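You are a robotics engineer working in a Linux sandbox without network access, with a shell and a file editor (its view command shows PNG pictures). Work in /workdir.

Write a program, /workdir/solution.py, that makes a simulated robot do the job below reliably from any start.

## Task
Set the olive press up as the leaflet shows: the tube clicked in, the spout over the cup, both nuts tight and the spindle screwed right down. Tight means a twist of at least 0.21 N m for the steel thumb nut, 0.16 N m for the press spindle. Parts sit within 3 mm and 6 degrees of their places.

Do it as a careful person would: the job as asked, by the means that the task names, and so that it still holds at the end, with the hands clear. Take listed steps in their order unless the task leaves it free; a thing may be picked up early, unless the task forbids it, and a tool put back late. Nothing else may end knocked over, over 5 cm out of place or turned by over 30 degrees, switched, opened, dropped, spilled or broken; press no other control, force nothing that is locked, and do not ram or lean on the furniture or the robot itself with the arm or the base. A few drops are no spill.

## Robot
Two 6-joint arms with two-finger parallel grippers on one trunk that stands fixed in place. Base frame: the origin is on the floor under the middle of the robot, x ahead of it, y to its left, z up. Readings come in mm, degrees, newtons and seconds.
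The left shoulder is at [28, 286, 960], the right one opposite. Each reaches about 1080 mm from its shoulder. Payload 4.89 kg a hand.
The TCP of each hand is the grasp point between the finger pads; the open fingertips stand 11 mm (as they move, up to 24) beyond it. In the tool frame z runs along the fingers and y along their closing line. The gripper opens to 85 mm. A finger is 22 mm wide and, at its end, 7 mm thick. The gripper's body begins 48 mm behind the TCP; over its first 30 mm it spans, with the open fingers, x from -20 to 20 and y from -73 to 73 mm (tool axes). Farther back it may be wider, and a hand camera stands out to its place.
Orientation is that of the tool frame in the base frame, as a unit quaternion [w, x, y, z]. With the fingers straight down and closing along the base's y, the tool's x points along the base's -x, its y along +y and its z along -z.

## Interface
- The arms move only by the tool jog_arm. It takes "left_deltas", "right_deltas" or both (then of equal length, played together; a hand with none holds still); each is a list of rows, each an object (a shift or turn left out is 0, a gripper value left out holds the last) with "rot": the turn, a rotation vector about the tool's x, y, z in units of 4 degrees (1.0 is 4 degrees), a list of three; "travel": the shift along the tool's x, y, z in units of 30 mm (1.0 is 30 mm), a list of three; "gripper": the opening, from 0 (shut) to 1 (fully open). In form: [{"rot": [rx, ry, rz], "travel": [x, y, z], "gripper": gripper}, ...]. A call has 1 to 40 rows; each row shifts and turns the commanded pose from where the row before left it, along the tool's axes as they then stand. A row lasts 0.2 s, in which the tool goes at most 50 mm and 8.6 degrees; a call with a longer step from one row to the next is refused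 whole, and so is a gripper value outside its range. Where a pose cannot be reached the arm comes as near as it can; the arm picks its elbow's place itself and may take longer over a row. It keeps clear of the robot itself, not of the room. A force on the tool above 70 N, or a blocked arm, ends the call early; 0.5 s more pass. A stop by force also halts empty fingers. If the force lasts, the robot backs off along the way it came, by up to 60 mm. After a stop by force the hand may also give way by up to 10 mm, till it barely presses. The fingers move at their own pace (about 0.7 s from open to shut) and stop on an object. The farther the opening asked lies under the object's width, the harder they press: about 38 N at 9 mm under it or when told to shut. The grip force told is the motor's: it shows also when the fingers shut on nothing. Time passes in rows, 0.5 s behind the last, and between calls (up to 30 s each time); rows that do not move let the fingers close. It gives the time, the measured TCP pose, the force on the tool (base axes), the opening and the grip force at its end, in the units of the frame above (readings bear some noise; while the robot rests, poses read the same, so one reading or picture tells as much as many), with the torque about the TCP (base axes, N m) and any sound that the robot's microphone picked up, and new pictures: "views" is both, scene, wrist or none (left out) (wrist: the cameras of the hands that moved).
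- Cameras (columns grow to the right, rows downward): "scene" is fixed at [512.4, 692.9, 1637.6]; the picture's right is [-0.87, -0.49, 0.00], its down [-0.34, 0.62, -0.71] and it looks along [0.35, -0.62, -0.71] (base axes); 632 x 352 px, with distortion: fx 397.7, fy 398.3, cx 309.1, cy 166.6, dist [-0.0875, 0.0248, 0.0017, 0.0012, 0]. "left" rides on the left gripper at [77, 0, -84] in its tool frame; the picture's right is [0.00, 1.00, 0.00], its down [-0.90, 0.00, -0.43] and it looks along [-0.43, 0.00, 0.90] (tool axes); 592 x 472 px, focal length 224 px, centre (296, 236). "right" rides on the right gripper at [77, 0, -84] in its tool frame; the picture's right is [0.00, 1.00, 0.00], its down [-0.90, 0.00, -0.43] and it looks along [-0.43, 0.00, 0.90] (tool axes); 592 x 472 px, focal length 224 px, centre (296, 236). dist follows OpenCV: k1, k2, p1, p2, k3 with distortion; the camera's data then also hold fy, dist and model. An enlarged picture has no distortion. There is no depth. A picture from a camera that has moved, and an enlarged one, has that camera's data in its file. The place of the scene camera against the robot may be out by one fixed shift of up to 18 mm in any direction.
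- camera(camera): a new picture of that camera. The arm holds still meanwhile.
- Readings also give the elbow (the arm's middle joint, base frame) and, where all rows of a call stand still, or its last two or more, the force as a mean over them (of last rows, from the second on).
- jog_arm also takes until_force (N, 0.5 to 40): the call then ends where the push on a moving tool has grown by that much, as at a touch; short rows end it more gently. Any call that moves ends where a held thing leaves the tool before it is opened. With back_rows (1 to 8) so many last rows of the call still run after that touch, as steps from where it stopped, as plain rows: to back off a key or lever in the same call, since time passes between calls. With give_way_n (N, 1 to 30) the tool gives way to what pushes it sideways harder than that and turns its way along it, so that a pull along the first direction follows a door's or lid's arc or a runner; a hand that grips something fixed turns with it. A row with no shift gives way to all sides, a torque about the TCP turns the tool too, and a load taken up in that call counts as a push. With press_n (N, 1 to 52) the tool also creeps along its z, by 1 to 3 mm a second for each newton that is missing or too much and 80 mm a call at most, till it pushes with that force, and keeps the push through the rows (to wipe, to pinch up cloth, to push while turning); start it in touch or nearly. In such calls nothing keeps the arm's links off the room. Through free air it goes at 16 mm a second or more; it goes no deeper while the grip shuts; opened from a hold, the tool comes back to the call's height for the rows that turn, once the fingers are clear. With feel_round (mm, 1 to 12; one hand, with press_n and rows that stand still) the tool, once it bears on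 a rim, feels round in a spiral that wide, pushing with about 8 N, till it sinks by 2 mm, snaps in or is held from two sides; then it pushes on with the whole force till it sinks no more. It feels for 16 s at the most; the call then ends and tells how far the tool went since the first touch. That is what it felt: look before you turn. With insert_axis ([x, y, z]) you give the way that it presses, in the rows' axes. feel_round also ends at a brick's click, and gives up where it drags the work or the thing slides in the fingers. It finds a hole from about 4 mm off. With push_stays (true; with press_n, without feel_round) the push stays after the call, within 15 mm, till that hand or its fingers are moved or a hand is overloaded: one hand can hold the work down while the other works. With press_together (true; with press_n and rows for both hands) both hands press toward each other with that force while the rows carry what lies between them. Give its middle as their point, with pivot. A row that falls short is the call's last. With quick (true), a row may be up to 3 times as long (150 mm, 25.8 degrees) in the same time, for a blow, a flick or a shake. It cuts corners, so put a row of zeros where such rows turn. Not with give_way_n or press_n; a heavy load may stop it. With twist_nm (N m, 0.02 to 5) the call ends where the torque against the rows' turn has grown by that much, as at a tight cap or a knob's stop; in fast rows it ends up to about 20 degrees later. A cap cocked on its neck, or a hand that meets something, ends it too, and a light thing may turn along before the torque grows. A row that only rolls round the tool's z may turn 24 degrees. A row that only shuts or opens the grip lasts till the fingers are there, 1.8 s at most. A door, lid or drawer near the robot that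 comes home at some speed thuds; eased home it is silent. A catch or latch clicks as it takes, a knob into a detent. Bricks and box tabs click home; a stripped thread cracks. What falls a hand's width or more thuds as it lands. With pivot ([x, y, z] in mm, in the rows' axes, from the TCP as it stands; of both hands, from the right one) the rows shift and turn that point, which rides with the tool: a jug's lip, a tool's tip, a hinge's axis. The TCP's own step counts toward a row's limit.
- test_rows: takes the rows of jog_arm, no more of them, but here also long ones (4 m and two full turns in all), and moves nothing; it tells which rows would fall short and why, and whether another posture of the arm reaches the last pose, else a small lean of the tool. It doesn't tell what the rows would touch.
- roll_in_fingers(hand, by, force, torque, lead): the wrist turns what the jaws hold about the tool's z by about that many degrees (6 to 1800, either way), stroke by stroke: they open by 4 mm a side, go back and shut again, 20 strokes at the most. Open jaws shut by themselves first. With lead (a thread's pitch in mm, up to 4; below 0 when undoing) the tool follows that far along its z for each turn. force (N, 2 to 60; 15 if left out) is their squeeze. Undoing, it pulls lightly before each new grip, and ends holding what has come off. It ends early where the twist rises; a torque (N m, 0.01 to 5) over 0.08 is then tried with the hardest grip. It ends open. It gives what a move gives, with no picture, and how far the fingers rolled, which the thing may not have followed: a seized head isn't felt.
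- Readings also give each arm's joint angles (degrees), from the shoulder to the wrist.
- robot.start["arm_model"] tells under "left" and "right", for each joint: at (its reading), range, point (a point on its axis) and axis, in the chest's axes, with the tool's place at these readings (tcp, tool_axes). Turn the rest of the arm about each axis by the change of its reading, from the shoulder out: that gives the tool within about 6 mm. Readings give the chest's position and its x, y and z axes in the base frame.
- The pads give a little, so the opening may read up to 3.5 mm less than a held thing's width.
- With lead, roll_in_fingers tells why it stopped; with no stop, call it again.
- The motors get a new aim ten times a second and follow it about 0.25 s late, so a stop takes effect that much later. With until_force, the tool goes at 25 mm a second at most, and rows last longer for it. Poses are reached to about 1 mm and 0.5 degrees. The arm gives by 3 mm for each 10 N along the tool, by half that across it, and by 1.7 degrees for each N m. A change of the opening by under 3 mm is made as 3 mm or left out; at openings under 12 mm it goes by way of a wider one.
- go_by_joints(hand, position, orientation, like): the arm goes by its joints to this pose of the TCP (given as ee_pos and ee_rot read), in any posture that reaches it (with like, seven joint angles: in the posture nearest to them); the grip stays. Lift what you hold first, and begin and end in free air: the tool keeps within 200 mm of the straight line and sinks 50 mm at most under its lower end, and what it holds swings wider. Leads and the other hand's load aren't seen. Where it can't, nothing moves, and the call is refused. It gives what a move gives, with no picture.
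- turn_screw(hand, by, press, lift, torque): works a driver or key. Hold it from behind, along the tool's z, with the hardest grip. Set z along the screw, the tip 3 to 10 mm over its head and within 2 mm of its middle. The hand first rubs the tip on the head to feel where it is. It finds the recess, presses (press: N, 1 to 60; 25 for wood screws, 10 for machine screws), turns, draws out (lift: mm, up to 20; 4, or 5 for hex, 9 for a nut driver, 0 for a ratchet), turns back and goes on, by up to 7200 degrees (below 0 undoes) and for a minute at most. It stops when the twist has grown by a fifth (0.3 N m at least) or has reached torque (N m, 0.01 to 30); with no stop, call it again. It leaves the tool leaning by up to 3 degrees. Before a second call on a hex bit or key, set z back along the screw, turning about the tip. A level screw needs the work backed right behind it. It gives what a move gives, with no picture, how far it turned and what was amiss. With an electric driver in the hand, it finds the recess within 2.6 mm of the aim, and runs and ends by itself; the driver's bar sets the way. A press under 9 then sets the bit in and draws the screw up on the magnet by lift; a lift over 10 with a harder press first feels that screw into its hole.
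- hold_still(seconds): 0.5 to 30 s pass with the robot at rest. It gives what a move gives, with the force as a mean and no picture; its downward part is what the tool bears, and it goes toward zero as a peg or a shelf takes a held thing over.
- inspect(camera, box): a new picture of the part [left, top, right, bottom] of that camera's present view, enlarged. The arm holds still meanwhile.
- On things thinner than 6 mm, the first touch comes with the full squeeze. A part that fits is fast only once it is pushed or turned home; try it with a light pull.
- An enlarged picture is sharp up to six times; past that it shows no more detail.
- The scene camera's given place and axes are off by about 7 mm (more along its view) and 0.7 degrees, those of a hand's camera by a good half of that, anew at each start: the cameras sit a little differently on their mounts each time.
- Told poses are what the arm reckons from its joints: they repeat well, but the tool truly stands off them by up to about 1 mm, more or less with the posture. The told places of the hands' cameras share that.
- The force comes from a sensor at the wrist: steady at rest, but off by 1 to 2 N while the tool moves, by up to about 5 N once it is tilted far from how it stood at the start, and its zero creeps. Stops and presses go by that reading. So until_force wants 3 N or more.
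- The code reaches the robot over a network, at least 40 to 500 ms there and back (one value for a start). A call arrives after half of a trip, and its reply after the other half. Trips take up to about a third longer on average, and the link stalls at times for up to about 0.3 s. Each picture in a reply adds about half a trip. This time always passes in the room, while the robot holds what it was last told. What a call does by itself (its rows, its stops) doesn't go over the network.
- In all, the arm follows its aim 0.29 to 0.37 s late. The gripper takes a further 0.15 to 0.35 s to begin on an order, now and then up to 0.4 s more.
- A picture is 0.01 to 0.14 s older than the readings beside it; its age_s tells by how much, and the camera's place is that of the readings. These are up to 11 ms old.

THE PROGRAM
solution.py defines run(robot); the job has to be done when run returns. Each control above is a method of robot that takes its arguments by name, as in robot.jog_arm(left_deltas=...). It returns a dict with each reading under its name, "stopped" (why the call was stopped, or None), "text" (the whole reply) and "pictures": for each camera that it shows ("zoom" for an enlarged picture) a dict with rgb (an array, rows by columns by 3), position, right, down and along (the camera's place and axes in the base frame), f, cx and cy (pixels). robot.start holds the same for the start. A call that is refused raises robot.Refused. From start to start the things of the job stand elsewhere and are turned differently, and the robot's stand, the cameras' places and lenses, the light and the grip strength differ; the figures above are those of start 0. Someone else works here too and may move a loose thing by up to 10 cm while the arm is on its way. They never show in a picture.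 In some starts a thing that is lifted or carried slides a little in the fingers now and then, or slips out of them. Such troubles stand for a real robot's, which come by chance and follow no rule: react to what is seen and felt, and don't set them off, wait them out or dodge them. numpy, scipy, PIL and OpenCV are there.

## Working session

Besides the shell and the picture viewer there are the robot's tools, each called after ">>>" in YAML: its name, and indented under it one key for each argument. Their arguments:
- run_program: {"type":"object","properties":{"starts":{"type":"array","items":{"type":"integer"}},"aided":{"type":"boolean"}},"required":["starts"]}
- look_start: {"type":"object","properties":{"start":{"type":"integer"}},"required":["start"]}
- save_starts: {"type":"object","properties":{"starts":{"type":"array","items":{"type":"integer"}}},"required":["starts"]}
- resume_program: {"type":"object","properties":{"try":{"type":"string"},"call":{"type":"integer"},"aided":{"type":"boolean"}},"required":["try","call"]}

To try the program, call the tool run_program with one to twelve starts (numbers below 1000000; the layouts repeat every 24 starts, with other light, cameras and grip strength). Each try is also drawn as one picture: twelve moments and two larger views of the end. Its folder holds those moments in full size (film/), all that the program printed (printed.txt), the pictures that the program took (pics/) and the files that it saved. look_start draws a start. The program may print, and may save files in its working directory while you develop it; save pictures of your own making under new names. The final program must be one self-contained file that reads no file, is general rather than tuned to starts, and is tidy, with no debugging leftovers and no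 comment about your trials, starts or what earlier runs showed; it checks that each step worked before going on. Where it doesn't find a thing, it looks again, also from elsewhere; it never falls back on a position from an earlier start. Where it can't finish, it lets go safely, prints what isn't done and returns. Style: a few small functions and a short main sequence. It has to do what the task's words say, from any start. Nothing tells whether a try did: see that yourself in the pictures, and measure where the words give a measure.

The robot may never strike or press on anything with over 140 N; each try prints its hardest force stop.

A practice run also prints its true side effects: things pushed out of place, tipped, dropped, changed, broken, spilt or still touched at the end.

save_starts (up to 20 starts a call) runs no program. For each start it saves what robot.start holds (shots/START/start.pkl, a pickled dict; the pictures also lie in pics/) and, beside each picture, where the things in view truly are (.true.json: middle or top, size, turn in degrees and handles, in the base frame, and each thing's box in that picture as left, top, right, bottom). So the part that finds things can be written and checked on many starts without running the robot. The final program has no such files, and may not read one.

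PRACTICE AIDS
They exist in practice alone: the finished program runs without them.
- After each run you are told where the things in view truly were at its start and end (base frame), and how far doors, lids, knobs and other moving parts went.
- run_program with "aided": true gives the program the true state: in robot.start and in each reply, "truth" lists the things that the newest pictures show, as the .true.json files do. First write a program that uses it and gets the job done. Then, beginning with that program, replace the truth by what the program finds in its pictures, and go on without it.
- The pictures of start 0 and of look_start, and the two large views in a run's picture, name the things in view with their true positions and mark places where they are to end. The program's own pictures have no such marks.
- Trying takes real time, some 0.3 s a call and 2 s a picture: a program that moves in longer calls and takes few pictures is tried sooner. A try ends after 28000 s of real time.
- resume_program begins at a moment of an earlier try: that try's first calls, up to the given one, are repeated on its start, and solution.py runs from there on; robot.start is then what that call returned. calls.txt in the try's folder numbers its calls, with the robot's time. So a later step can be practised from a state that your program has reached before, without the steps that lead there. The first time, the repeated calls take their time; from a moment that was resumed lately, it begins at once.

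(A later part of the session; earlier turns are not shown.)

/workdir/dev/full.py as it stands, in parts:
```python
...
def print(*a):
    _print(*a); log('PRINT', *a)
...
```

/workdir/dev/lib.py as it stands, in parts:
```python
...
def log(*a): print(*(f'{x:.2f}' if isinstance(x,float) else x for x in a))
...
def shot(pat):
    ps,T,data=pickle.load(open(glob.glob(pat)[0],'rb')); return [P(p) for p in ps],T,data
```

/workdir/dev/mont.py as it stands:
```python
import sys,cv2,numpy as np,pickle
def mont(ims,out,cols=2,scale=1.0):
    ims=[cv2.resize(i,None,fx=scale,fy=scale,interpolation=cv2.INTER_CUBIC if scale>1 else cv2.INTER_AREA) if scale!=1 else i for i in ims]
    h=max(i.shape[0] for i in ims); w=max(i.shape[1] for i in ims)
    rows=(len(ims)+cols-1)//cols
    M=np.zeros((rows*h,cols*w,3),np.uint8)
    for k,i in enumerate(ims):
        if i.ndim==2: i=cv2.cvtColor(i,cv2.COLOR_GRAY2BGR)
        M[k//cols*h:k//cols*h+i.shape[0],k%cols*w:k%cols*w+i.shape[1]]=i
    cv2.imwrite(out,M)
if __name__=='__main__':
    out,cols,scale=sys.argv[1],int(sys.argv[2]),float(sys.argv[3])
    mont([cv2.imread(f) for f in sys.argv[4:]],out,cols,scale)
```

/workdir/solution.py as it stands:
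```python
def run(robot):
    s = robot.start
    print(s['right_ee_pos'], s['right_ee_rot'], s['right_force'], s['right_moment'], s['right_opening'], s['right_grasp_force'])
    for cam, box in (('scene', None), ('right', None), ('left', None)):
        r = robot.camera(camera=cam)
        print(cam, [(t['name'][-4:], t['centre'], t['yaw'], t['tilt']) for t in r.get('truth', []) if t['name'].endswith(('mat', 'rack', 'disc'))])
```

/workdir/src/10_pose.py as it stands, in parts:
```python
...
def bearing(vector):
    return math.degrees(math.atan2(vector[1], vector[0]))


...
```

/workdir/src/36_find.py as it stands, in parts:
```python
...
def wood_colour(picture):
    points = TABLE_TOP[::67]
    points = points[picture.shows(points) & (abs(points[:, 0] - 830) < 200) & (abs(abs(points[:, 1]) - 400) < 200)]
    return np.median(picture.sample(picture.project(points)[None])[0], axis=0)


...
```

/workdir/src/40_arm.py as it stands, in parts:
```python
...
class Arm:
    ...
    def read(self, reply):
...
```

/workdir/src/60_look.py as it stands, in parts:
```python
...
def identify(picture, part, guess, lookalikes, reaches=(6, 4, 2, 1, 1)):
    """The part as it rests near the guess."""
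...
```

View /tmp/a.png

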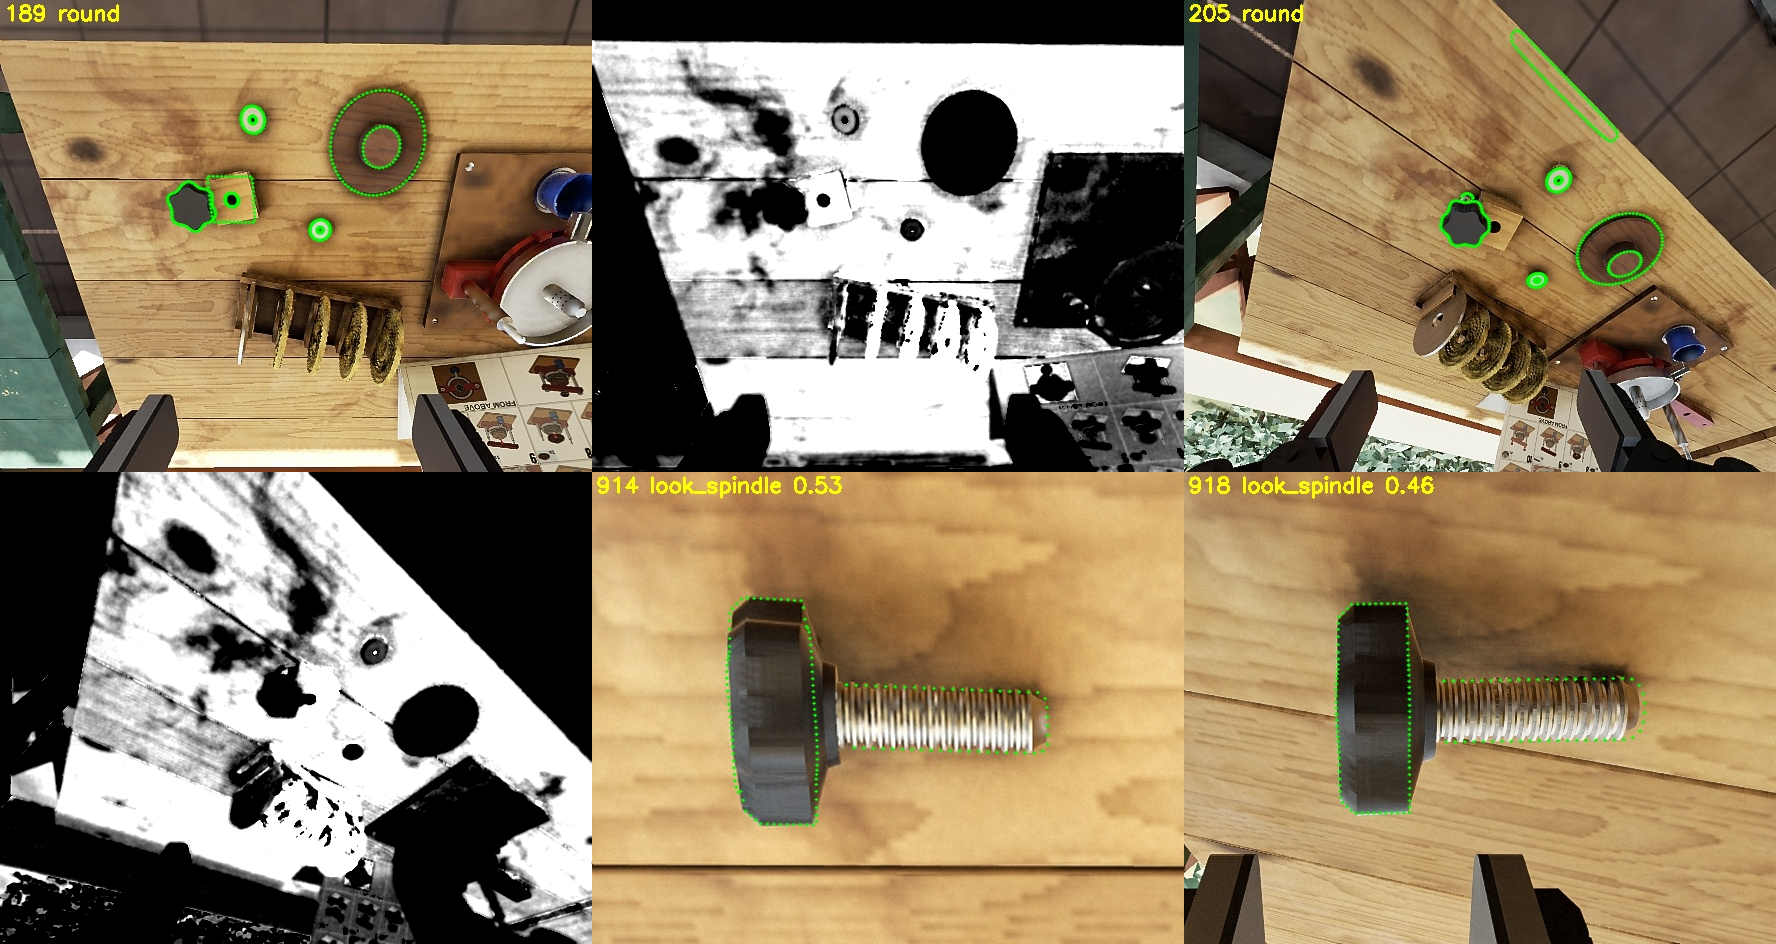

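```bash
cd /workdir && python3 - <<'EOF'
exec(open('/workdir/dev/lib.py').read())
for d in sorted(glob.glob('runs/028_*')+glob.glob('runs/03[24]_*')):
    out=[]
    for f in sorted(glob.glob(d+'/f*look_spindle.pkl')):
        ps,T,g=shot(f); T=T[0]
        if abs(T[2,2])<0.6:
            th=identify(ps[0],SPINDLE,T,())
            out.append(f'{bearing(-T[2,:2])%60:.0f}@{th.mark:.2f} z{T[2,3]:.1f} t{math.degrees(math.acos(T[2,2])):.1f}')
    g=[l.split()[4] for l in open(d+'/log.txt') if 'grip spindle' in l]
    if out or g: print(d[5:],*out,g)
print()
for d in sorted(glob.glob('runs/03[24]_*')):
    out=[]
    for f in sorted(glob.glob(d+'/f*round.pkl'))[:7]:
        p=shot(f)[0][0]; w=wood_colour(p); r=np.log((w+10)/(p.wood+10)); b=r.mean(); cool=r[2]-r[0]
        out.append(f"{'L' if p.camera[1,3]>0 else 'R'}{b:.2f},{cool-0.45*b:.2f},{r[0]-r[1]+0.45*cool:.3f}")
    print(d[9:],*out)
EOF
```

```text
028_start0 ['54.70']
028_start1 0@0.55 z747.5 t74.0 0@0.77 z747.5 t74.0 0@0.64 z747.5 t74.0 1@0.65 z747.5 t74.0 0@0.68 z747.5 t74.0 60@0.62 z747.5 t74.0 ['54.70']
028_start10 ['54.70']
028_start13 1@0.77 z747.5 t74.0 8@0.77 z747.5 t74.0 ['54.80']
028_start8 1@0.58 z747.5 t74.0 56@0.45 z747.5 t74.0 59@0.63 z747.5 t74.0 59@0.73 z747.5 t74.0 ['21.20', '54.80']
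032_start49 0@0.52 z747.5 t74.0 0@0.59 z747.5 t74.0 ['54.80']
032_start51 3@0.51 z747.5 t74.0 60@0.71 z747.5 t74.0 ['55.00']
034_start57 23@0.51 z747.5 t74.0 56@0.45 z747.5 t74.0 24@0.49 z747.5 t74.0 56@0.50 z747.5 t74.0 23@0.53 z747.5 t74.0 57@0.53 z747.5 t74.0 57@0.53 z747.5 t74.0 0@0.89 z747.5 t74.0 ['54.80']

start49 L0.00,0.00,0.000 R-0.07,0.02,-0.026 L-0.04,0.01,-0.004 L0.13,-0.06,0.002 L0.04,-0.01,-0.006 L-0.04,0.02,-0.006 R0.03,-0.02,-0.033
start50 L0.00,0.00,0.000 R0.03,0.02,-0.026 L0.02,-0.02,0.005 L-0.04,0.01,-0.030 L0.08,-0.04,-0.034 R0.07,-0.00,-0.026 R0.04,0.00,-0.034
start51 L0.00,0.00,0.000 R0.12,-0.02,-0.071 L0.09,-0.03,-0.002 L0.03,0.01,-0.001 L0.02,-0.00,-0.002 R0.07,0.01,-0.068 R0.19,-0.02,-0.066
start52 L0.00,0.00,0.000 R0.09,0.04,0.015 L-0.04,0.02,-0.006 L0.04,-0.00,-0.006 L-0.02,0.02,-0.009 R0.08,0.03,0.008 R0.10,0.04,0.020
start53 L0.00,0.00,0.000 R0.20,-0.03,-0.048 L-0.03,0.02,-0.005 L0.07,-0.02,-0.008 L0.06,-0.01,-0.011 R0.09,0.00,-0.043 R0.19,-0.02,-0.042
start56 L0.00,0.00,0.000 R-0.02,0.05,-0.027 L-0.11,0.04,-0.007 L-0.04,0.02,-0.006 L-0.08,0.03,-0.007 R-0.05,0.07,-0.023 R-0.09,0.07,-0.033
start48 L0.00,0.00,0.000 R0.09,-0.04,-0.034 L-0.15,0.05,-0.008 L-0.13,0.05,-0.006 L0.00,0.00,-0.006 L-0.10,0.03,-0.007 R0.13,-0.06,-0.043
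start55 L0.01,0.00,-0.003 R0.10,-0.07,-0.026 L0.03,-0.01,-0.010 L0.00,0.01,-0.002 L0.02,-0.00,-0.008 R-0.05,0.00,-0.028 R0.02,-0.02,-0.022
start57 L0.00,0.00,0.000 R0.04,0.02,-0.035 L-0.01,0.00,-0.000 L0.07,-0.02,-0.004 L0.00,-0.01,-0.002 R0.09,0.01,-0.028 R0.09,-0.00,-0.034
start58 L0.01,0.00,-0.002 R0.04,-0.02,-0.025 L-0.00,0.00,0.001 L-0.01,0.02,-0.001 L0.02,0.01,0.000 R0.12,-0.06,-0.050 R0.03,-0.00,-0.050
start59 L0.00,0.00,0.000 R0.14,-0.00,-0.056 L-0.05,0.02,-0.005 L0.00,0.00,-0.006 L0.04,-0.02,-0.006 R0.04,0.04,-0.058 R0.04,0.06,-0.061
start60 L0.00,0.00,0.000 R0.11,-0.02,-0.041 L0.02,-0.00,0.002 L0.00,0.02,-0.005 L-0.03,0.01,0.003 R0.06,-0.01,-0.047 R0.20,-0.05,-0.045
start62 L0.00,0.00,0.000 R0.02,0.06,0.011 L0.05,-0.02,0.006 L-0.04,0.05,0.009 L-0.05,0.02,-0.006 R0.13,0.01,0.004 R0.14,0.00,0.009
start63 L0.00,0.00,0.000 R0.12,0.01,-0.044 L-0.08,0.03,-0.002 L0.03,-0.01,-0.006 L-0.02,0.01,0.001 R0.14,0.00,-0.036 R0.14,-0.00,-0.038
start65 L0.00,0.00,0.000 R0.03,0.04,-0.011 L-0.04,0.02,0.006 L-0.05,0.03,0.002 L-0.09,0.04,0.002 R0.02,0.01,-0.007 R0.00,0.05,-0.009
start67 L0.01,-0.00,0.000 R-0.06,-0.07,-0.079 L0.01,0.01,0.001 L-0.10,0.05,-0.004 L0.00,0.01,-0.003 R0.07,-0.14,-0.099 L0.08,-0.02,-0.005
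start68 L0.00,0.00,0.000 R0.19,-0.06,-0.043 L-0.05,0.02,0.001 L-0.07,0.03,-0.001 L-0.01,0.00,-0.001 R0.09,-0.04,-0.045 R0.10,-0.03,-0.043
start71 L0.00,0.00,0.000 R0.07,0.07,-0.005 L-0.11,0.04,0.007 L-0.07,0.04,-0.003 L-0.03,-0.00,0.003 R0.13,0.05,-0.008 R0.18,0.02,-0.006
```

```bash
cd /workdir; ls; wc -l src/*; cat mk.sh; cat final.py; ls runs | tail -30
```

```text
__pycache__
dev
final.py
log.txt
mk.sh
old
pics
runs
shots
solution.py
src
start0
tab.py
tab.txt
   21 src/00_head.py
   61 src/10_pose.py
   78 src/20_kin.py
   37 src/30_pic.py
  117 src/32_fit.py
  115 src/34_shapes.py
   74 src/36_find.py
  222 src/40_arm.py
  122 src/50_parts.py
  284 src/60_look.py
  212 src/70_handle.py
  182 src/80_steps.py
   14 src/90_main.py
 1539 total
#!/bin/bash
cd /workdir; cat src/*.py "$@" > solution.py; python3 -m py_compile solution.py
"""Builds the final solution.py: src without the logging lines."""
import glob, re, py_compile
lines = ''.join(open(f).read() for f in sorted(glob.glob('/workdir/src/*.py'))).split('\n')
kept = [l for l in lines if not re.match(r'\s*(if .*: )?(log|save_state)\(', l)]
open('/workdir/solution.py', 'w').write('\n'.join(kept))
py_compile.compile('/workdir/solution.py', doraise=True)
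print(len(kept), 'lines;', [l for l in kept if re.search(r'(?<![.\w])(log|truth|save_state)\(', l)])
030_start10
030_start2
030_start3
030_start8
031_start0
031_start1
031_start10
031_start13
031_start2
031_start8
032_start49
032_start50
032_start51
032_start52
032_start53
032_start56
033_start52
034_start48
034_start55
034_start57
034_start58
034_start59
034_start60
034_start62
034_start63
034_start65
034_start67
034_start68
034_start71
035_start58
```

```bash
cd /workdir; cat src/00_head.py src/10_pose.py src/20_kin.py src/30_pic.py
```

```text
"""Sets up the olive press in the order of its leaflet.

Lengths are in mm, angles in degrees, and poses are 4x4 matrices in the robot's base frame.
"""
import contextlib
import dataclasses
import functools
import itertools
import math

import cv2
import numpy as np
from scipy.ndimage import gaussian_filter1d
from scipy.optimize import least_squares
from scipy.spatial.transform import Rotation


class Trouble(Exception):
    """A step did not work out."""


# ---------------------------------------------------------------- poses

def shift(x=0.0, y=0.0, z=0.0):
    pose = np.eye(4)
    pose[:3, 3] = x, y, z
    return pose


def spin(axis, angle):
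    """A turn about the 'x', 'y' or 'z' axis."""
    i, j = {'x': (1, 2), 'y': (2, 0), 'z': (0, 1)}[axis]
    c, s = math.cos(math.radians(angle)), math.sin(math.radians(angle))
    pose = np.eye(4)
    pose[i, i], pose[i, j], pose[j, i], pose[j, j] = c, -s, s, c
    return pose


def nudge(six):
    """The pose made of a shift and a rotation vector."""
    pose = shift(*six[:3])
    pose[:3, :3] = Rotation.from_rotvec(six[3:], degrees=True).as_matrix()
    return pose


def between(a, b):
    """The shift and rotation vector from pose a to pose b, in a's axes."""
    step = inverse(a) @ b
    return np.r_[step[:3, 3], Rotation.from_matrix(step[:3, :3]).as_rotvec(degrees=True)]


def inverse(pose):
    back = np.eye(4)
    back[:3, :3] = pose[:3, :3].T
    return back @ shift(*-pose[:3, 3])


def carry(pose, points):
    return np.asarray(points, float) @ pose[:3, :3].T + pose[:3, 3]


def carry_balls(pose, balls):
    return np.c_[carry(pose, balls[:, :3]), balls[:, 3]]


def norm(vectors):
    return np.linalg.norm(vectors, axis=-1)


def unit(vectors):
    return vectors / np.maximum(norm(vectors), 1e-9)[..., None]


def bearing(vector):
    return math.degrees(math.atan2(vector[1], vector[0]))


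def pointing(azimuth=0, tilt=0, roll=0):
    """The tool's attitude: fingers down, tilted to point towards an azimuth, rolled about itself."""
    return spin('z', azimuth) @ spin('y', 180 - tilt) @ spin('z', roll)


# ---------------------------------------------------------------- the arms' build

SHOULDER = np.array([60.0, -420.0, 960.0])      # of the right arm; the left one is its mirror image
UPPER_ARM, FOREARM, WRIST_SIDE, WRIST_NECK, HAND = 425.0, 392.0, 134.0, 100.0, 242.0
JOINT_LOW = np.array([-100, -60, 12, -60, -160, -170])
JOINT_HIGH = np.array([100, 105, 155, 265, 160, 170])
MIRROR = {'right': np.eye(4), 'left': np.diag([1.0, -1.0, 1.0, 1.0])}


def forward(side, joints):
    """The tool's pose, and the places of the elbow and the three wrist joints."""
    elbow = shift(*SHOULDER) @ spin('z', joints[0]) @ spin('y', joints[1]) @ shift(z=UPPER_ARM)
    first = elbow @ spin('y', joints[2]) @ shift(z=FOREARM)
    second = first @ shift(y=WRIST_SIDE) @ spin('y', -joints[3])
    third = second @ shift(x=WRIST_NECK) @ spin('x', 90 - joints[4])
    tool = third @ spin('z', -joints[5]) @ pointing() @ shift(z=HAND)
    links = carry(MIRROR[side], [link[:3, 3] for link in (elbow, first, second, third)])
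    return MIRROR[side] @ tool @ MIRROR[side], links


def backward(side, tool, flipped=False):
    """The joint angles for a pose of the tool, or None where the arm cannot take it."""
    tool = MIRROR[side] @ tool @ MIRROR[side]
    wrist = tool[:3, 3] - HAND * tool[:3, 2] - SHOULDER
    if norm(wrist[:2]) < 2 * WRIST_SIDE:
        return None
    pan = bearing(wrist) - math.degrees(math.asin(WRIST_SIDE / norm(wrist[:2])))
    turns = (spin('z', -pan) @ tool @ pointing())[:3, :3]
    sign = -1 if flipped else 1
    pitch = bearing(sign * turns[[2, 0], 2])
    swing = bearing([-turns[1, 2], sign * norm(turns[1, :2])])
    roll = -bearing(sign * turns[1, [1, 0]])
    x, _, z = carry(spin('z', -pan), wrist) - WRIST_NECK * spin('y', pitch)[:3, 0]
    cosine = (x * x + z * z - UPPER_ARM ** 2 - FOREARM ** 2) / (2 * UPPER_ARM * FOREARM)
    if abs(cosine) > 1:
        return None
    bend = math.acos(cosine)
    lift = bearing([z, x]) - bearing([UPPER_ARM + FOREARM * cosine, FOREARM * math.sin(bend)])
    bend = math.degrees(bend)
    joints = np.array([pan, lift, bend, (lift + bend - pitch + 76) % 360 - 76, swing, roll])
    inside = np.all(joints > JOINT_LOW) and np.all(joints < JOINT_HIGH) and abs(joints[4]) > 20
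    return joints if inside else None


def tip_length(opening):
    """How far the fingertips stand beyond the TCP."""
    return 24 - 13.4 * (opening / 85) ** 2.8


@functools.lru_cache
def hand_balls(opening):
    """Balls (x, y, z, radius) in the tool's axes that cover the gripper and its camera."""
    tip, half = tip_length(opening), opening / 2
    profile = (3.5, 4, 4), (6.5, 13, 6.5), (6.5, 22, 6.5), (6.5, 31, 6.5), (9, 46, 9), (25, 50, 8)
    finger = [(x, half + y, tip - back, r) for y, back, r in profile for x in ((-7, 0, 7) if r < 7 else (-7, 7))]
    finger += [(0, half / 2 + 40, tip / 2 - 60, 14), (0, 58, -74, 15), (0, 20, -76, 24)]
    body = [(82, 0, -100, 21), (-42, 0, -102, 24), (0, 0, -125, 42), (0, 0, -165, 42), (0, 0, -205, 45)]
    return np.vstack([finger, np.multiply(finger, (1, -1, 1, 1)), body])


def arm_balls(side, joints, opening, load=()):
    """Balls in the base frame that cover the forearm, the wrist, the hand and its load."""
    tool, links = forward(side, joints)
    hand = np.vstack([hand_balls(opening), *load])
    limbs = np.vstack([np.linspace(links[0], links[1], 6), np.linspace(links[1], links[3], 3)[1:], links[2]])
    return np.vstack([carry_balls(tool, hand), np.c_[limbs, np.full(len(limbs), 58)]])


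def gaps(balls, blocks):
    """The gap from each ball to each upright block (x, y, yaw, half length, half width, rounding, top)."""
    x, y, yaw, length, width, rounding, top = blocks.T
    dx, dy = balls[:, :1] - x, balls[:, 1:2] - y
    c, s = np.cos(np.radians(yaw)), np.sin(np.radians(yaw))
    beside = np.hypot(np.maximum(abs(c * dx + s * dy) - length, 0), np.maximum(abs(c * dy - s * dx) - width, 0))
    beside, above = beside - rounding, balls[:, 2:3] - top
    return np.where((beside > 0) & (above > 0), np.hypot(beside, above), np.maximum(beside, above)) - balls[:, 3:]


# ---------------------------------------------------------------- pictures

class Picture:
    """A picture with its camera, and the balls that may hide things in it."""

    def __init__(self, shot, correction, hiders, wood=None):
        self.rgb = shot['rgb'].astype(np.float32)
        self.told = np.eye(4)
        self.told[:3] = np.column_stack([shot[key] for key in ('right', 'down', 'along', 'position')])
        self.camera = self.told @ correction
        self.f, self.centre = shot['f'], np.array([shot['cx'], shot['cy']]) - 0.5
        self.hiders, self.wood = hiders, wood

    def project(self, points):
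        local = carry(inverse(self.camera), points)
        return self.centre + self.f * local[..., :2] / np.maximum(local[..., 2:], 1)

    def pixel_size(self, points):
        return carry(inverse(self.camera), points)[..., 2] / self.f

    def sample(self, pixels, image=None):
        x, y = np.moveaxis(pixels.astype(np.float32), -1, 0)
        return cv2.remap(self.rgb if image is None else image, x, y, cv2.INTER_LINEAR, borderMode=cv2.BORDER_REPLICATE)

    def shows(self, points):
        """Which of the points lie in the picture and are not hidden."""
        pixels = self.project(points)
        seen = np.all((pixels > 3) & (pixels < np.array(self.rgb.shape[1::-1]) - 4), axis=-1)
        rays = points - self.camera[:3, 3]
        lengths = norm(rays)
        for ball in self.hiders:
            offset = ball[:3] - self.camera[:3, 3]
            along = np.clip(rays @ offset / lengths, 0, lengths)
            seen &= offset @ offset - along * (2 * (rays @ offset) / lengths - along) > ball[3] ** 2
        return seen
```

```bash
cd /workdir; cat src/32_fit.py src/34_shapes.py src/36_find.py
```

```text
# ---------------------------------------------------------------- fitting outlines to pictures
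# An outline is an array of rows (point, tangent, tint). The tint is how the colour on the left of
# the edge differs from that on its right, as the camera sees it; with ANY, every contrast counts.

ANY, LIGHT, DARK, STEEL = (0, 0, 0), (0.3, 0.5, 0.8), (-0.58, -0.58, -0.58), (-0.3, 0.1, 0.95)
BLUE, BLACK, BROWN = (-0.75, -0.6, -0.2), (-0.85, -0.5, -0.1), (-0.7, -0.65, -0.3)
RED, OLIVE = (0.1, -0.95, -0.2), (-1.0, 1.7, -0.9)


def ring(radius, z=0, count=48):
    angles = np.arange(count) * 2 * np.pi / count
    return np.c_[radius * np.cos(angles), radius * np.sin(angles), np.full(count, z)]


def rectangle(x, y, z=0):
    corners = np.array([(x, -y, z), (x, y, z), (-x, y, z), (-x, -y, z)])
    return np.vstack([segment(a, b, count=int(norm(b - a) / 5))[:, :3] for a, b in zip(corners, np.roll(corners, -1, 0))])


def segment(start, end, tint=ANY, count=12):
    points = np.linspace(start, end, 2 * count + 1)[1::2]
    return np.c_[points, np.tile([*unit(np.subtract(end, start)), *tint], (count, 1))]


def loop(points, tint=ANY):
    return np.c_[points, unit(np.roll(points, -1, 0) - np.roll(points, 1, 0)), np.tile(tint, (len(points), 1))]


def circle(radius, z, tint=ANY, x=0, y=0, count=48):
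    return loop(ring(radius, z, count) + (x, y, 0), tint)


def backwards(edges):
    return edges * (1, 1, 1, -1, -1, -1, 1, 1, 1)


def near_side(edges, eye):
    """Which edges of an anticlockwise loop about the z axis lie on the side that faces the eye."""
    return np.cross(eye - edges[:, :3], edges[:, 3:6])[:, 2] > 0


def clear_of(edges, eye, radius, z):
    """Which of the edges below a round plate about the z axis are not hidden by it."""
    towards = eye - edges[:, :3]
    return (eye[2] < z) | (norm((edges[:, :3] + towards * (z - edges[:, 2:3]) / towards[:, 2:])[:, :2]) > radius)


def silhouette(eye, cloud, tint, count=72):
    """The outline of the convex body that a cloud of points spans."""
    rays = cloud - eye
    ahead = unit(rays.mean(axis=0))
    across = unit(np.cross(ahead, (0.6, 0.5, 0.62)))
    flat = rays @ np.c_[across, np.cross(across, ahead)] / (rays @ ahead)[:, None]
    hull = cv2.convexHull(flat.astype(np.float32), returnPoints=False).ravel()
    hull = np.r_[hull, hull[0]]
    way = np.r_[0, np.cumsum(norm(np.diff(flat[hull], axis=0)))]
    stations = np.linspace(0, way[-1], count, endpoint=False)
    return loop(np.column_stack([np.interp(stations, way, values) for values in cloud[hull].T]), tint)


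@functools.lru_cache
def lathe(*profile):
    """The cloud of a body of revolution; its profile is made of (radius, z)."""
    return np.vstack([ring(radius, z, 72) for radius, z in profile])


def find_edges(picture, outline, pose, reach):
    """For each point of an outline in view: the point, the edge found near it, its normal and its contrast."""
    edges = outline(carry(inverse(pose), picture.camera[:3, 3]))
    edges = edges[picture.shows(carry(pose, edges[:, :3]))]
    if not len(edges):
        return np.empty((0, 3)), np.empty((0, 2)), np.empty((0, 2)), np.empty(0)
    points = carry(pose, edges[:, :3])
    pixels, size = picture.project(points), picture.pixel_size(points)
    along = unit(picture.project(carry(pose, edges[:, :3] + 0.1 * edges[:, 3:6])) - pixels)
    inward = along[:, ::-1] * (1, -1)
    width = np.maximum(reach / size, 1.5)[:, None]
    offsets = np.arange(-math.ceil(1.5 * width.max()) - 3, math.ceil(1.5 * width.max()) + 3.1, 0.5)
    lines = pixels[:, None] + offsets[:, None] * inward[:, None]
    colours = sum(picture.sample(lines + step * along[:, None]) for step in (-1.5, 0, 1.5)) / 3
    slope = gaussian_filter1d(colours, 2, axis=1, order=1) / np.sqrt(colours.mean(axis=(1, 2), keepdims=True) + 20)
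    tints = edges[:, None, 6:]
    response = np.where(norm(tints) > 0, np.maximum(np.sum(slope * tints, axis=2), 0), 0.7 * norm(slope))
    peaks = (response >= np.roll(response, 1, axis=1)) & (response > np.roll(response, -1, axis=1))
    scores = (response * peaks * np.exp(-(offsets / width) ** 2))[:, 1:-1]
    best, row = scores.argmax(axis=1) + 1, np.arange(len(edges))
    before, top, after = (response[row, best + i] for i in (-1, 0, 1))
    found = offsets[best] + 0.25 * (after - before) / np.maximum(2 * top - before - after, 1e-6)
    return edges[:, :3], pixels + found[:, None] * inward, inward * size[:, None], top * (scores.max(axis=1) > 0)


def fit(outline, pictures, place, stiffness, reaches):
    """Finds the parameters for which an outline, at place(parameters, picture), lies on the pictures' edges.

    Each parameter is drawn towards zero with its stiffness. Also gives the share of points that match.
    """
    def misses(parameters):
        return np.concatenate([
            np.sum((picture.project(carry(place(parameters, picture), points)) - found) * normals, axis=1)
            for picture, (points, found, normals, _) in zip(pictures, matches)])

    def cost(parameters):
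        miss = misses(parameters)
        return np.r_[weights * miss / (1 + (3 * miss / reach) ** 2) ** 0.45, stiffness * parameters]

    parameters, stiffness = np.zeros(len(stiffness)), np.array(stiffness)
    for reach in reaches:
        matches = [find_edges(picture, outline, place(parameters, picture), reach) for picture in pictures]
        contrast = np.concatenate([match[3] for match in matches])
        if len(contrast) < 12:
            return parameters, 0.0
        weights = np.minimum(contrast / 0.3, 1)
        parameters = least_squares(cost, parameters, max_nfev=15).x
    tolerance = np.maximum(0.8, np.concatenate([norm(match[2]) for match in matches]))
    return parameters, float(np.mean((abs(misses(parameters)) < tolerance) & (contrast > 0.08)))


# ---------------------------------------------------------------- the press and its parts
# The press's frame lies on the floor under its middle, with the cup's ring towards -x. A part's frame
# lies in the middle of its underside as it is to be fitted, with z up; the pan's spout is towards -x.
# Mats and disc go either way up, so theirs lies in their very middle.

TABLE, BOARD, BED, PAN_FLOOR, SHOULDERS, BEAM_TOP, STUD_TOPS = 740.0, 754.0, 810.0, 814.0, 904.0, 928.0, 940.0
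POSTS, RING_X = (-105.0, 105.0), -117.0
RACK_TOP, SLOT_PITCH = 784.0, 52.0
TABLE_EDGE = 570.0
TABLE_BLOCK = (950, 0, 0, 400, 900, 0, TABLE)


def press_outline(eye):
    return np.vstack([circle(80, BED, (0.7, 0, 0.7), count=96),
                      circle(28.3, BOARD + 4, LIGHT, RING_X), circle(24.3, BOARD + 4, DARK, RING_X),
                      *(circle(5, BOARD + 1, LIGHT, -145, y, 16) for y in (-120, 120)),
                      *(circle(9, SHOULDERS, LIGHT, 0, y, 16) for y in POSTS)])


def bed_outline(eye):
    return np.vstack([silhouette(eye, lathe((80, BED - 10), (80, BED)), RED, 48), circle(28.3, BOARD + 4, STEEL, RING_X)])


def cup_outline(eye):
    return np.vstack([circle(26.5, 46), circle(24, 46, BLUE), silhouette(eye, lathe((20.5, 0), (22, 2), (26.5, 46)), BLUE)])


def cup_body(eye):
    """Its outline from any side."""
    mouth, foot = circle(26.5, 46), circle(20.5, 0)
    rings = [mouth, circle(24, 46)] if eye[2] > 46 else [foot] if eye[2] < 0 else []
    return np.vstack([*rings, silhouette(eye, lathe((20.5, 0), (22, 2), (26.5, 46)), BLUE)])


def pan_outline(eye):
    rim = np.vstack([circle(75, 24, STEEL, count=90), circle(72, 24, count=90)])
    spout = [segment((-104, -10.5, 16), (-78, -10.5, 16), STEEL), segment((-78, 10.5, 16), (-104, 10.5, 16), STEEL),
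             *(segment((-104, y, 16), (-78, y, 16)) for y in (-7.5, 7.5))]
    return np.vstack([rim[(rim[:, 0] > 0) | (abs(rim[:, 1]) > 12)], *spout, circle(4, 19, count=12)])


def tube_outline(eye, tint=STEEL):
    facing = [angle for angle in range(0, 360, 30) if math.cos(math.radians(angle - bearing(eye))) > 0.7]
    dots = [loop(carry(spin('z', angle) @ shift(11, 0, z) @ spin('y', 90), ring(1.2, count=4)), DARK)
            for angle in facing for z in (24, 34, 44)]
    return np.vstack([silhouette(eye, lathe((10.4, 0), (10.4, 53.5), (5.2, 62)), tint), *dots])


def mat_outline(eye):
    return silhouette(eye, lathe((55, -4.3), (58, -3), (59.2, 0), (58, 3), (55, 4.3)), OLIVE, 90)


def mat_far_side(eye):
    """The part of its outline that neither the pan's wall hides nor the mat below blurs."""
    edges = mat_outline(eye)
    return edges[unit(edges[:, :2]) @ unit(eye[:2]) < 0.25]


def disc_outline(eye, tint=STEEL):
    """Its rim, which is all that stands out while it is on edge."""
    rim = np.vstack([circle(60, -2, tint, count=120), backwards(circle(60, 2, tint, count=120))])
    return rim[np.tile(near_side(rim[:120], eye), 2)]


def disc_face(eye):
    face = math.copysign(2, eye[2])
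    return np.vstack([circle(60, face, count=90), circle(12.5, face, count=30)]) if abs(eye[2]) > 40 else disc_outline(eye, ANY)


def block_outline(eye):
    return np.vstack([silhouette(eye, lathe((58, 0), (58, 12)), BROWN), circle(22, 36, count=32)])


def block_top(eye):
    """Its plate's upper rim and its knob, which stand out against the press as well."""
    rim = circle(58, 12, count=90)
    return np.vstack([rim[clear_of(rim, eye, 24, 36)], circle(22, 36, count=32), silhouette(eye, lathe((22, 12), (22, 36)), ANY, 40)])


def beam_outline(eye):
    top = loop(rectangle(20, 125, 24))
    return np.vstack([silhouette(eye, np.vstack([rectangle(20, 125), top[:, :3]]), RED, 116), top[near_side(top, eye)],
                      circle(8.3, 24, DARK, count=20), *(circle(4.5, 24, DARK, 0, y, 16) for y in POSTS)])


def nut_outline(eye):
    return np.vstack([circle(14, 17, STEEL), circle(4.1, 17, DARK, count=24)])


def nut_body(eye):
    """Its whole outline, which holds from any side."""
    body, collar = silhouette(eye, lathe((13.7, 6), (14.7, 7), (14.7, 16), (13.7, 17)), ANY, 48), circle(9, 0, count=36)
    if eye[2] < 0:
        return np.vstack([body, collar, backwards(circle(4.1, 0, DARK, count=16))])
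    top = [circle(13.7, 17, count=32), circle(4.1, 17, DARK, count=16)] if eye[2] > 30 else []
    return np.vstack([body, collar[near_side(collar, eye) & clear_of(collar, eye, 14, 6.5)], *top])


def on_the_knob(points):
    """The points, moved in or out to the six-lobed side of the spindle's knob."""
    x, y, z = points.T
    radius = 25.2 + 2.3 * np.cos(6 * np.arctan2(y, x)) - np.maximum(z - 70, 0)
    return np.c_[unit(points[:, :2]) * radius[:, None], z]


def spindle_outline(eye):
    knob = silhouette(eye, on_the_knob(lathe((1, 57), (1, 70), (1, 73))), BLACK, 90)
    shaft = silhouette(eye, lathe((6, 0), (7.6, 2), (7.6, 50)), STEEL, 56)
    return np.vstack([loop(on_the_knob(knob[:, :3]), BLACK), shaft[clear_of(shaft, eye, 28, 56) & (shaft[:, 2] < 48)]])


def stand_outline(eye):
    return np.vstack([circle(8.5, 30, DARK), loop(rectangle(28, 28, 30))])


# ---------------------------------------------------------------- finding things by their colours
# For each tint, the range of its (brightness, greyness, rosiness), all measured against the table's wood.

COLOURS = {
    STEEL: ((0.1, 0.16, -0.2), (9, 0.9, 0.15)),
    BLUE: ((-9, 1.25, -9), (0, 9, 9)),
    BLACK: ((-1.4, 0.5, -0.2), (0.1, 1.45, 0.2)),
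    RED: ((-9, -9, 0.15), (9, 0.9, 9)),
    BROWN: ((-1.1, 0.14, 0.02), (-0.05, 0.6, 0.25)),
    OLIVE: ((-9, -9, -9), (9, 0.35, -0.075)),
    DARK: ((-9, -9, -9), (-0.7, 9, 9)),
}
SOFTNESS = (0.2, 0.1, 0.05)
TABLE_TOP = np.array([(x, y, TABLE) for x in range(580, 1100, 3) for y in range(-690, 690, 3)])


def wood_colour(picture):
    points = TABLE_TOP[::67]
    points = points[picture.shows(points) & (abs(points[:, 0] - 830) < 200) & (abs(abs(points[:, 1]) - 400) < 200)]
    return np.median(picture.sample(picture.project(points)[None])[0], axis=0)


def likeness(picture, tint):
    """How well each pixel has the colour of this tint, from 0 to 1."""
    red, green, blue = np.moveaxis(np.log((cv2.GaussianBlur(picture.rgb, (0, 0), 0.8) + 10) / (picture.wood + 10)), -1, 0)
    bright, cool = (red + green + blue) / 3, blue - red
    features = np.dstack([bright, cool - 0.45 * bright, red - green + 0.45 * cool])
    low, high = COLOURS[tint]
    inside = np.minimum(features - low, high - features) / SOFTNESS
    return np.clip(inside.min(axis=2) + 0.5, 0, 1).astype(np.float32)


def colour_match(picture, outline, pose, shifts=np.zeros((1, 3)), stride=1):
    """For each shift of the pose: how far the outline has its own colours inside it and others outside."""
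    eye = picture.camera[:3, 3]
    edges = outline(carry(inverse(pose), eye))[::stride]
    marks = []
    for tint in COLOURS:
        own = edges[np.all(edges[:, 6:] == tint, axis=1)]
        if len(own):
            points = carry(pose, own[:, :3])
            inward = unit(np.cross(eye - points, own[:, 3:6] @ pose[:3, :3].T))
            outside, *inside = (picture.sample(picture.project(shifts[:, None] + points + depth * inward), likeness(picture, tint))
                                for depth in (-3.5, 1.5, 4, 7))
            marks.append(np.max(inside, axis=0) - outside)
    return np.hstack(marks).mean(axis=1)


def search(picture, part, area, count):
    """The poses in which a part may be resting in an area of the table, the likeliest first."""
    image = likeness(picture, part.tint)
    size = int(4 * part.bounds(np.eye(4))[1] / picture.pixel_size(area.mean(axis=0)))
    patches = cv2.dilate(image, np.ones((11, 11))) - cv2.blur(image, (size, size))
    found = []
    for rest, yaws in (entry for entry in part.rests if entry[1]):
        tops = area + (0, 0, np.max(carry(rest, part.balls[:, :3])[:, 2] + part.balls[:, 3]))
        strength = [picture.sample(piece[None], patches)[0] for piece in np.array_split(picture.project(tops), 8)]
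        strong = np.concatenate(strength) > 0.45
        spots = area[strong][picture.shows(tops[strong])]
        cells = np.unique(spots // 60, axis=0, return_inverse=True)[1].ravel()
        for cell in set(cells):
            group = spots[cells == cell]
            middle = group.mean(axis=0)
            marks = np.array([colour_match(picture, part.outline, shift(*middle) @ spin('z', yaw) @ rest, group - middle, 3)
                              for yaw in yaws])
            found += [(mark, spot, rest, yaws[i]) for mark, i, spot in zip(marks.max(axis=0), marks.argmax(axis=0), group) if mark > 0.25]
    best = []
    for _, spot, rest, yaw in sorted(found, key=lambda entry: -entry[0]):
        if len(best) < count and all(norm(spot - better) > 25 for better, _ in best):
            best.append((spot, shift(*spot) @ spin('z', yaw) @ rest))
    return [pose for _, pose in best]
```

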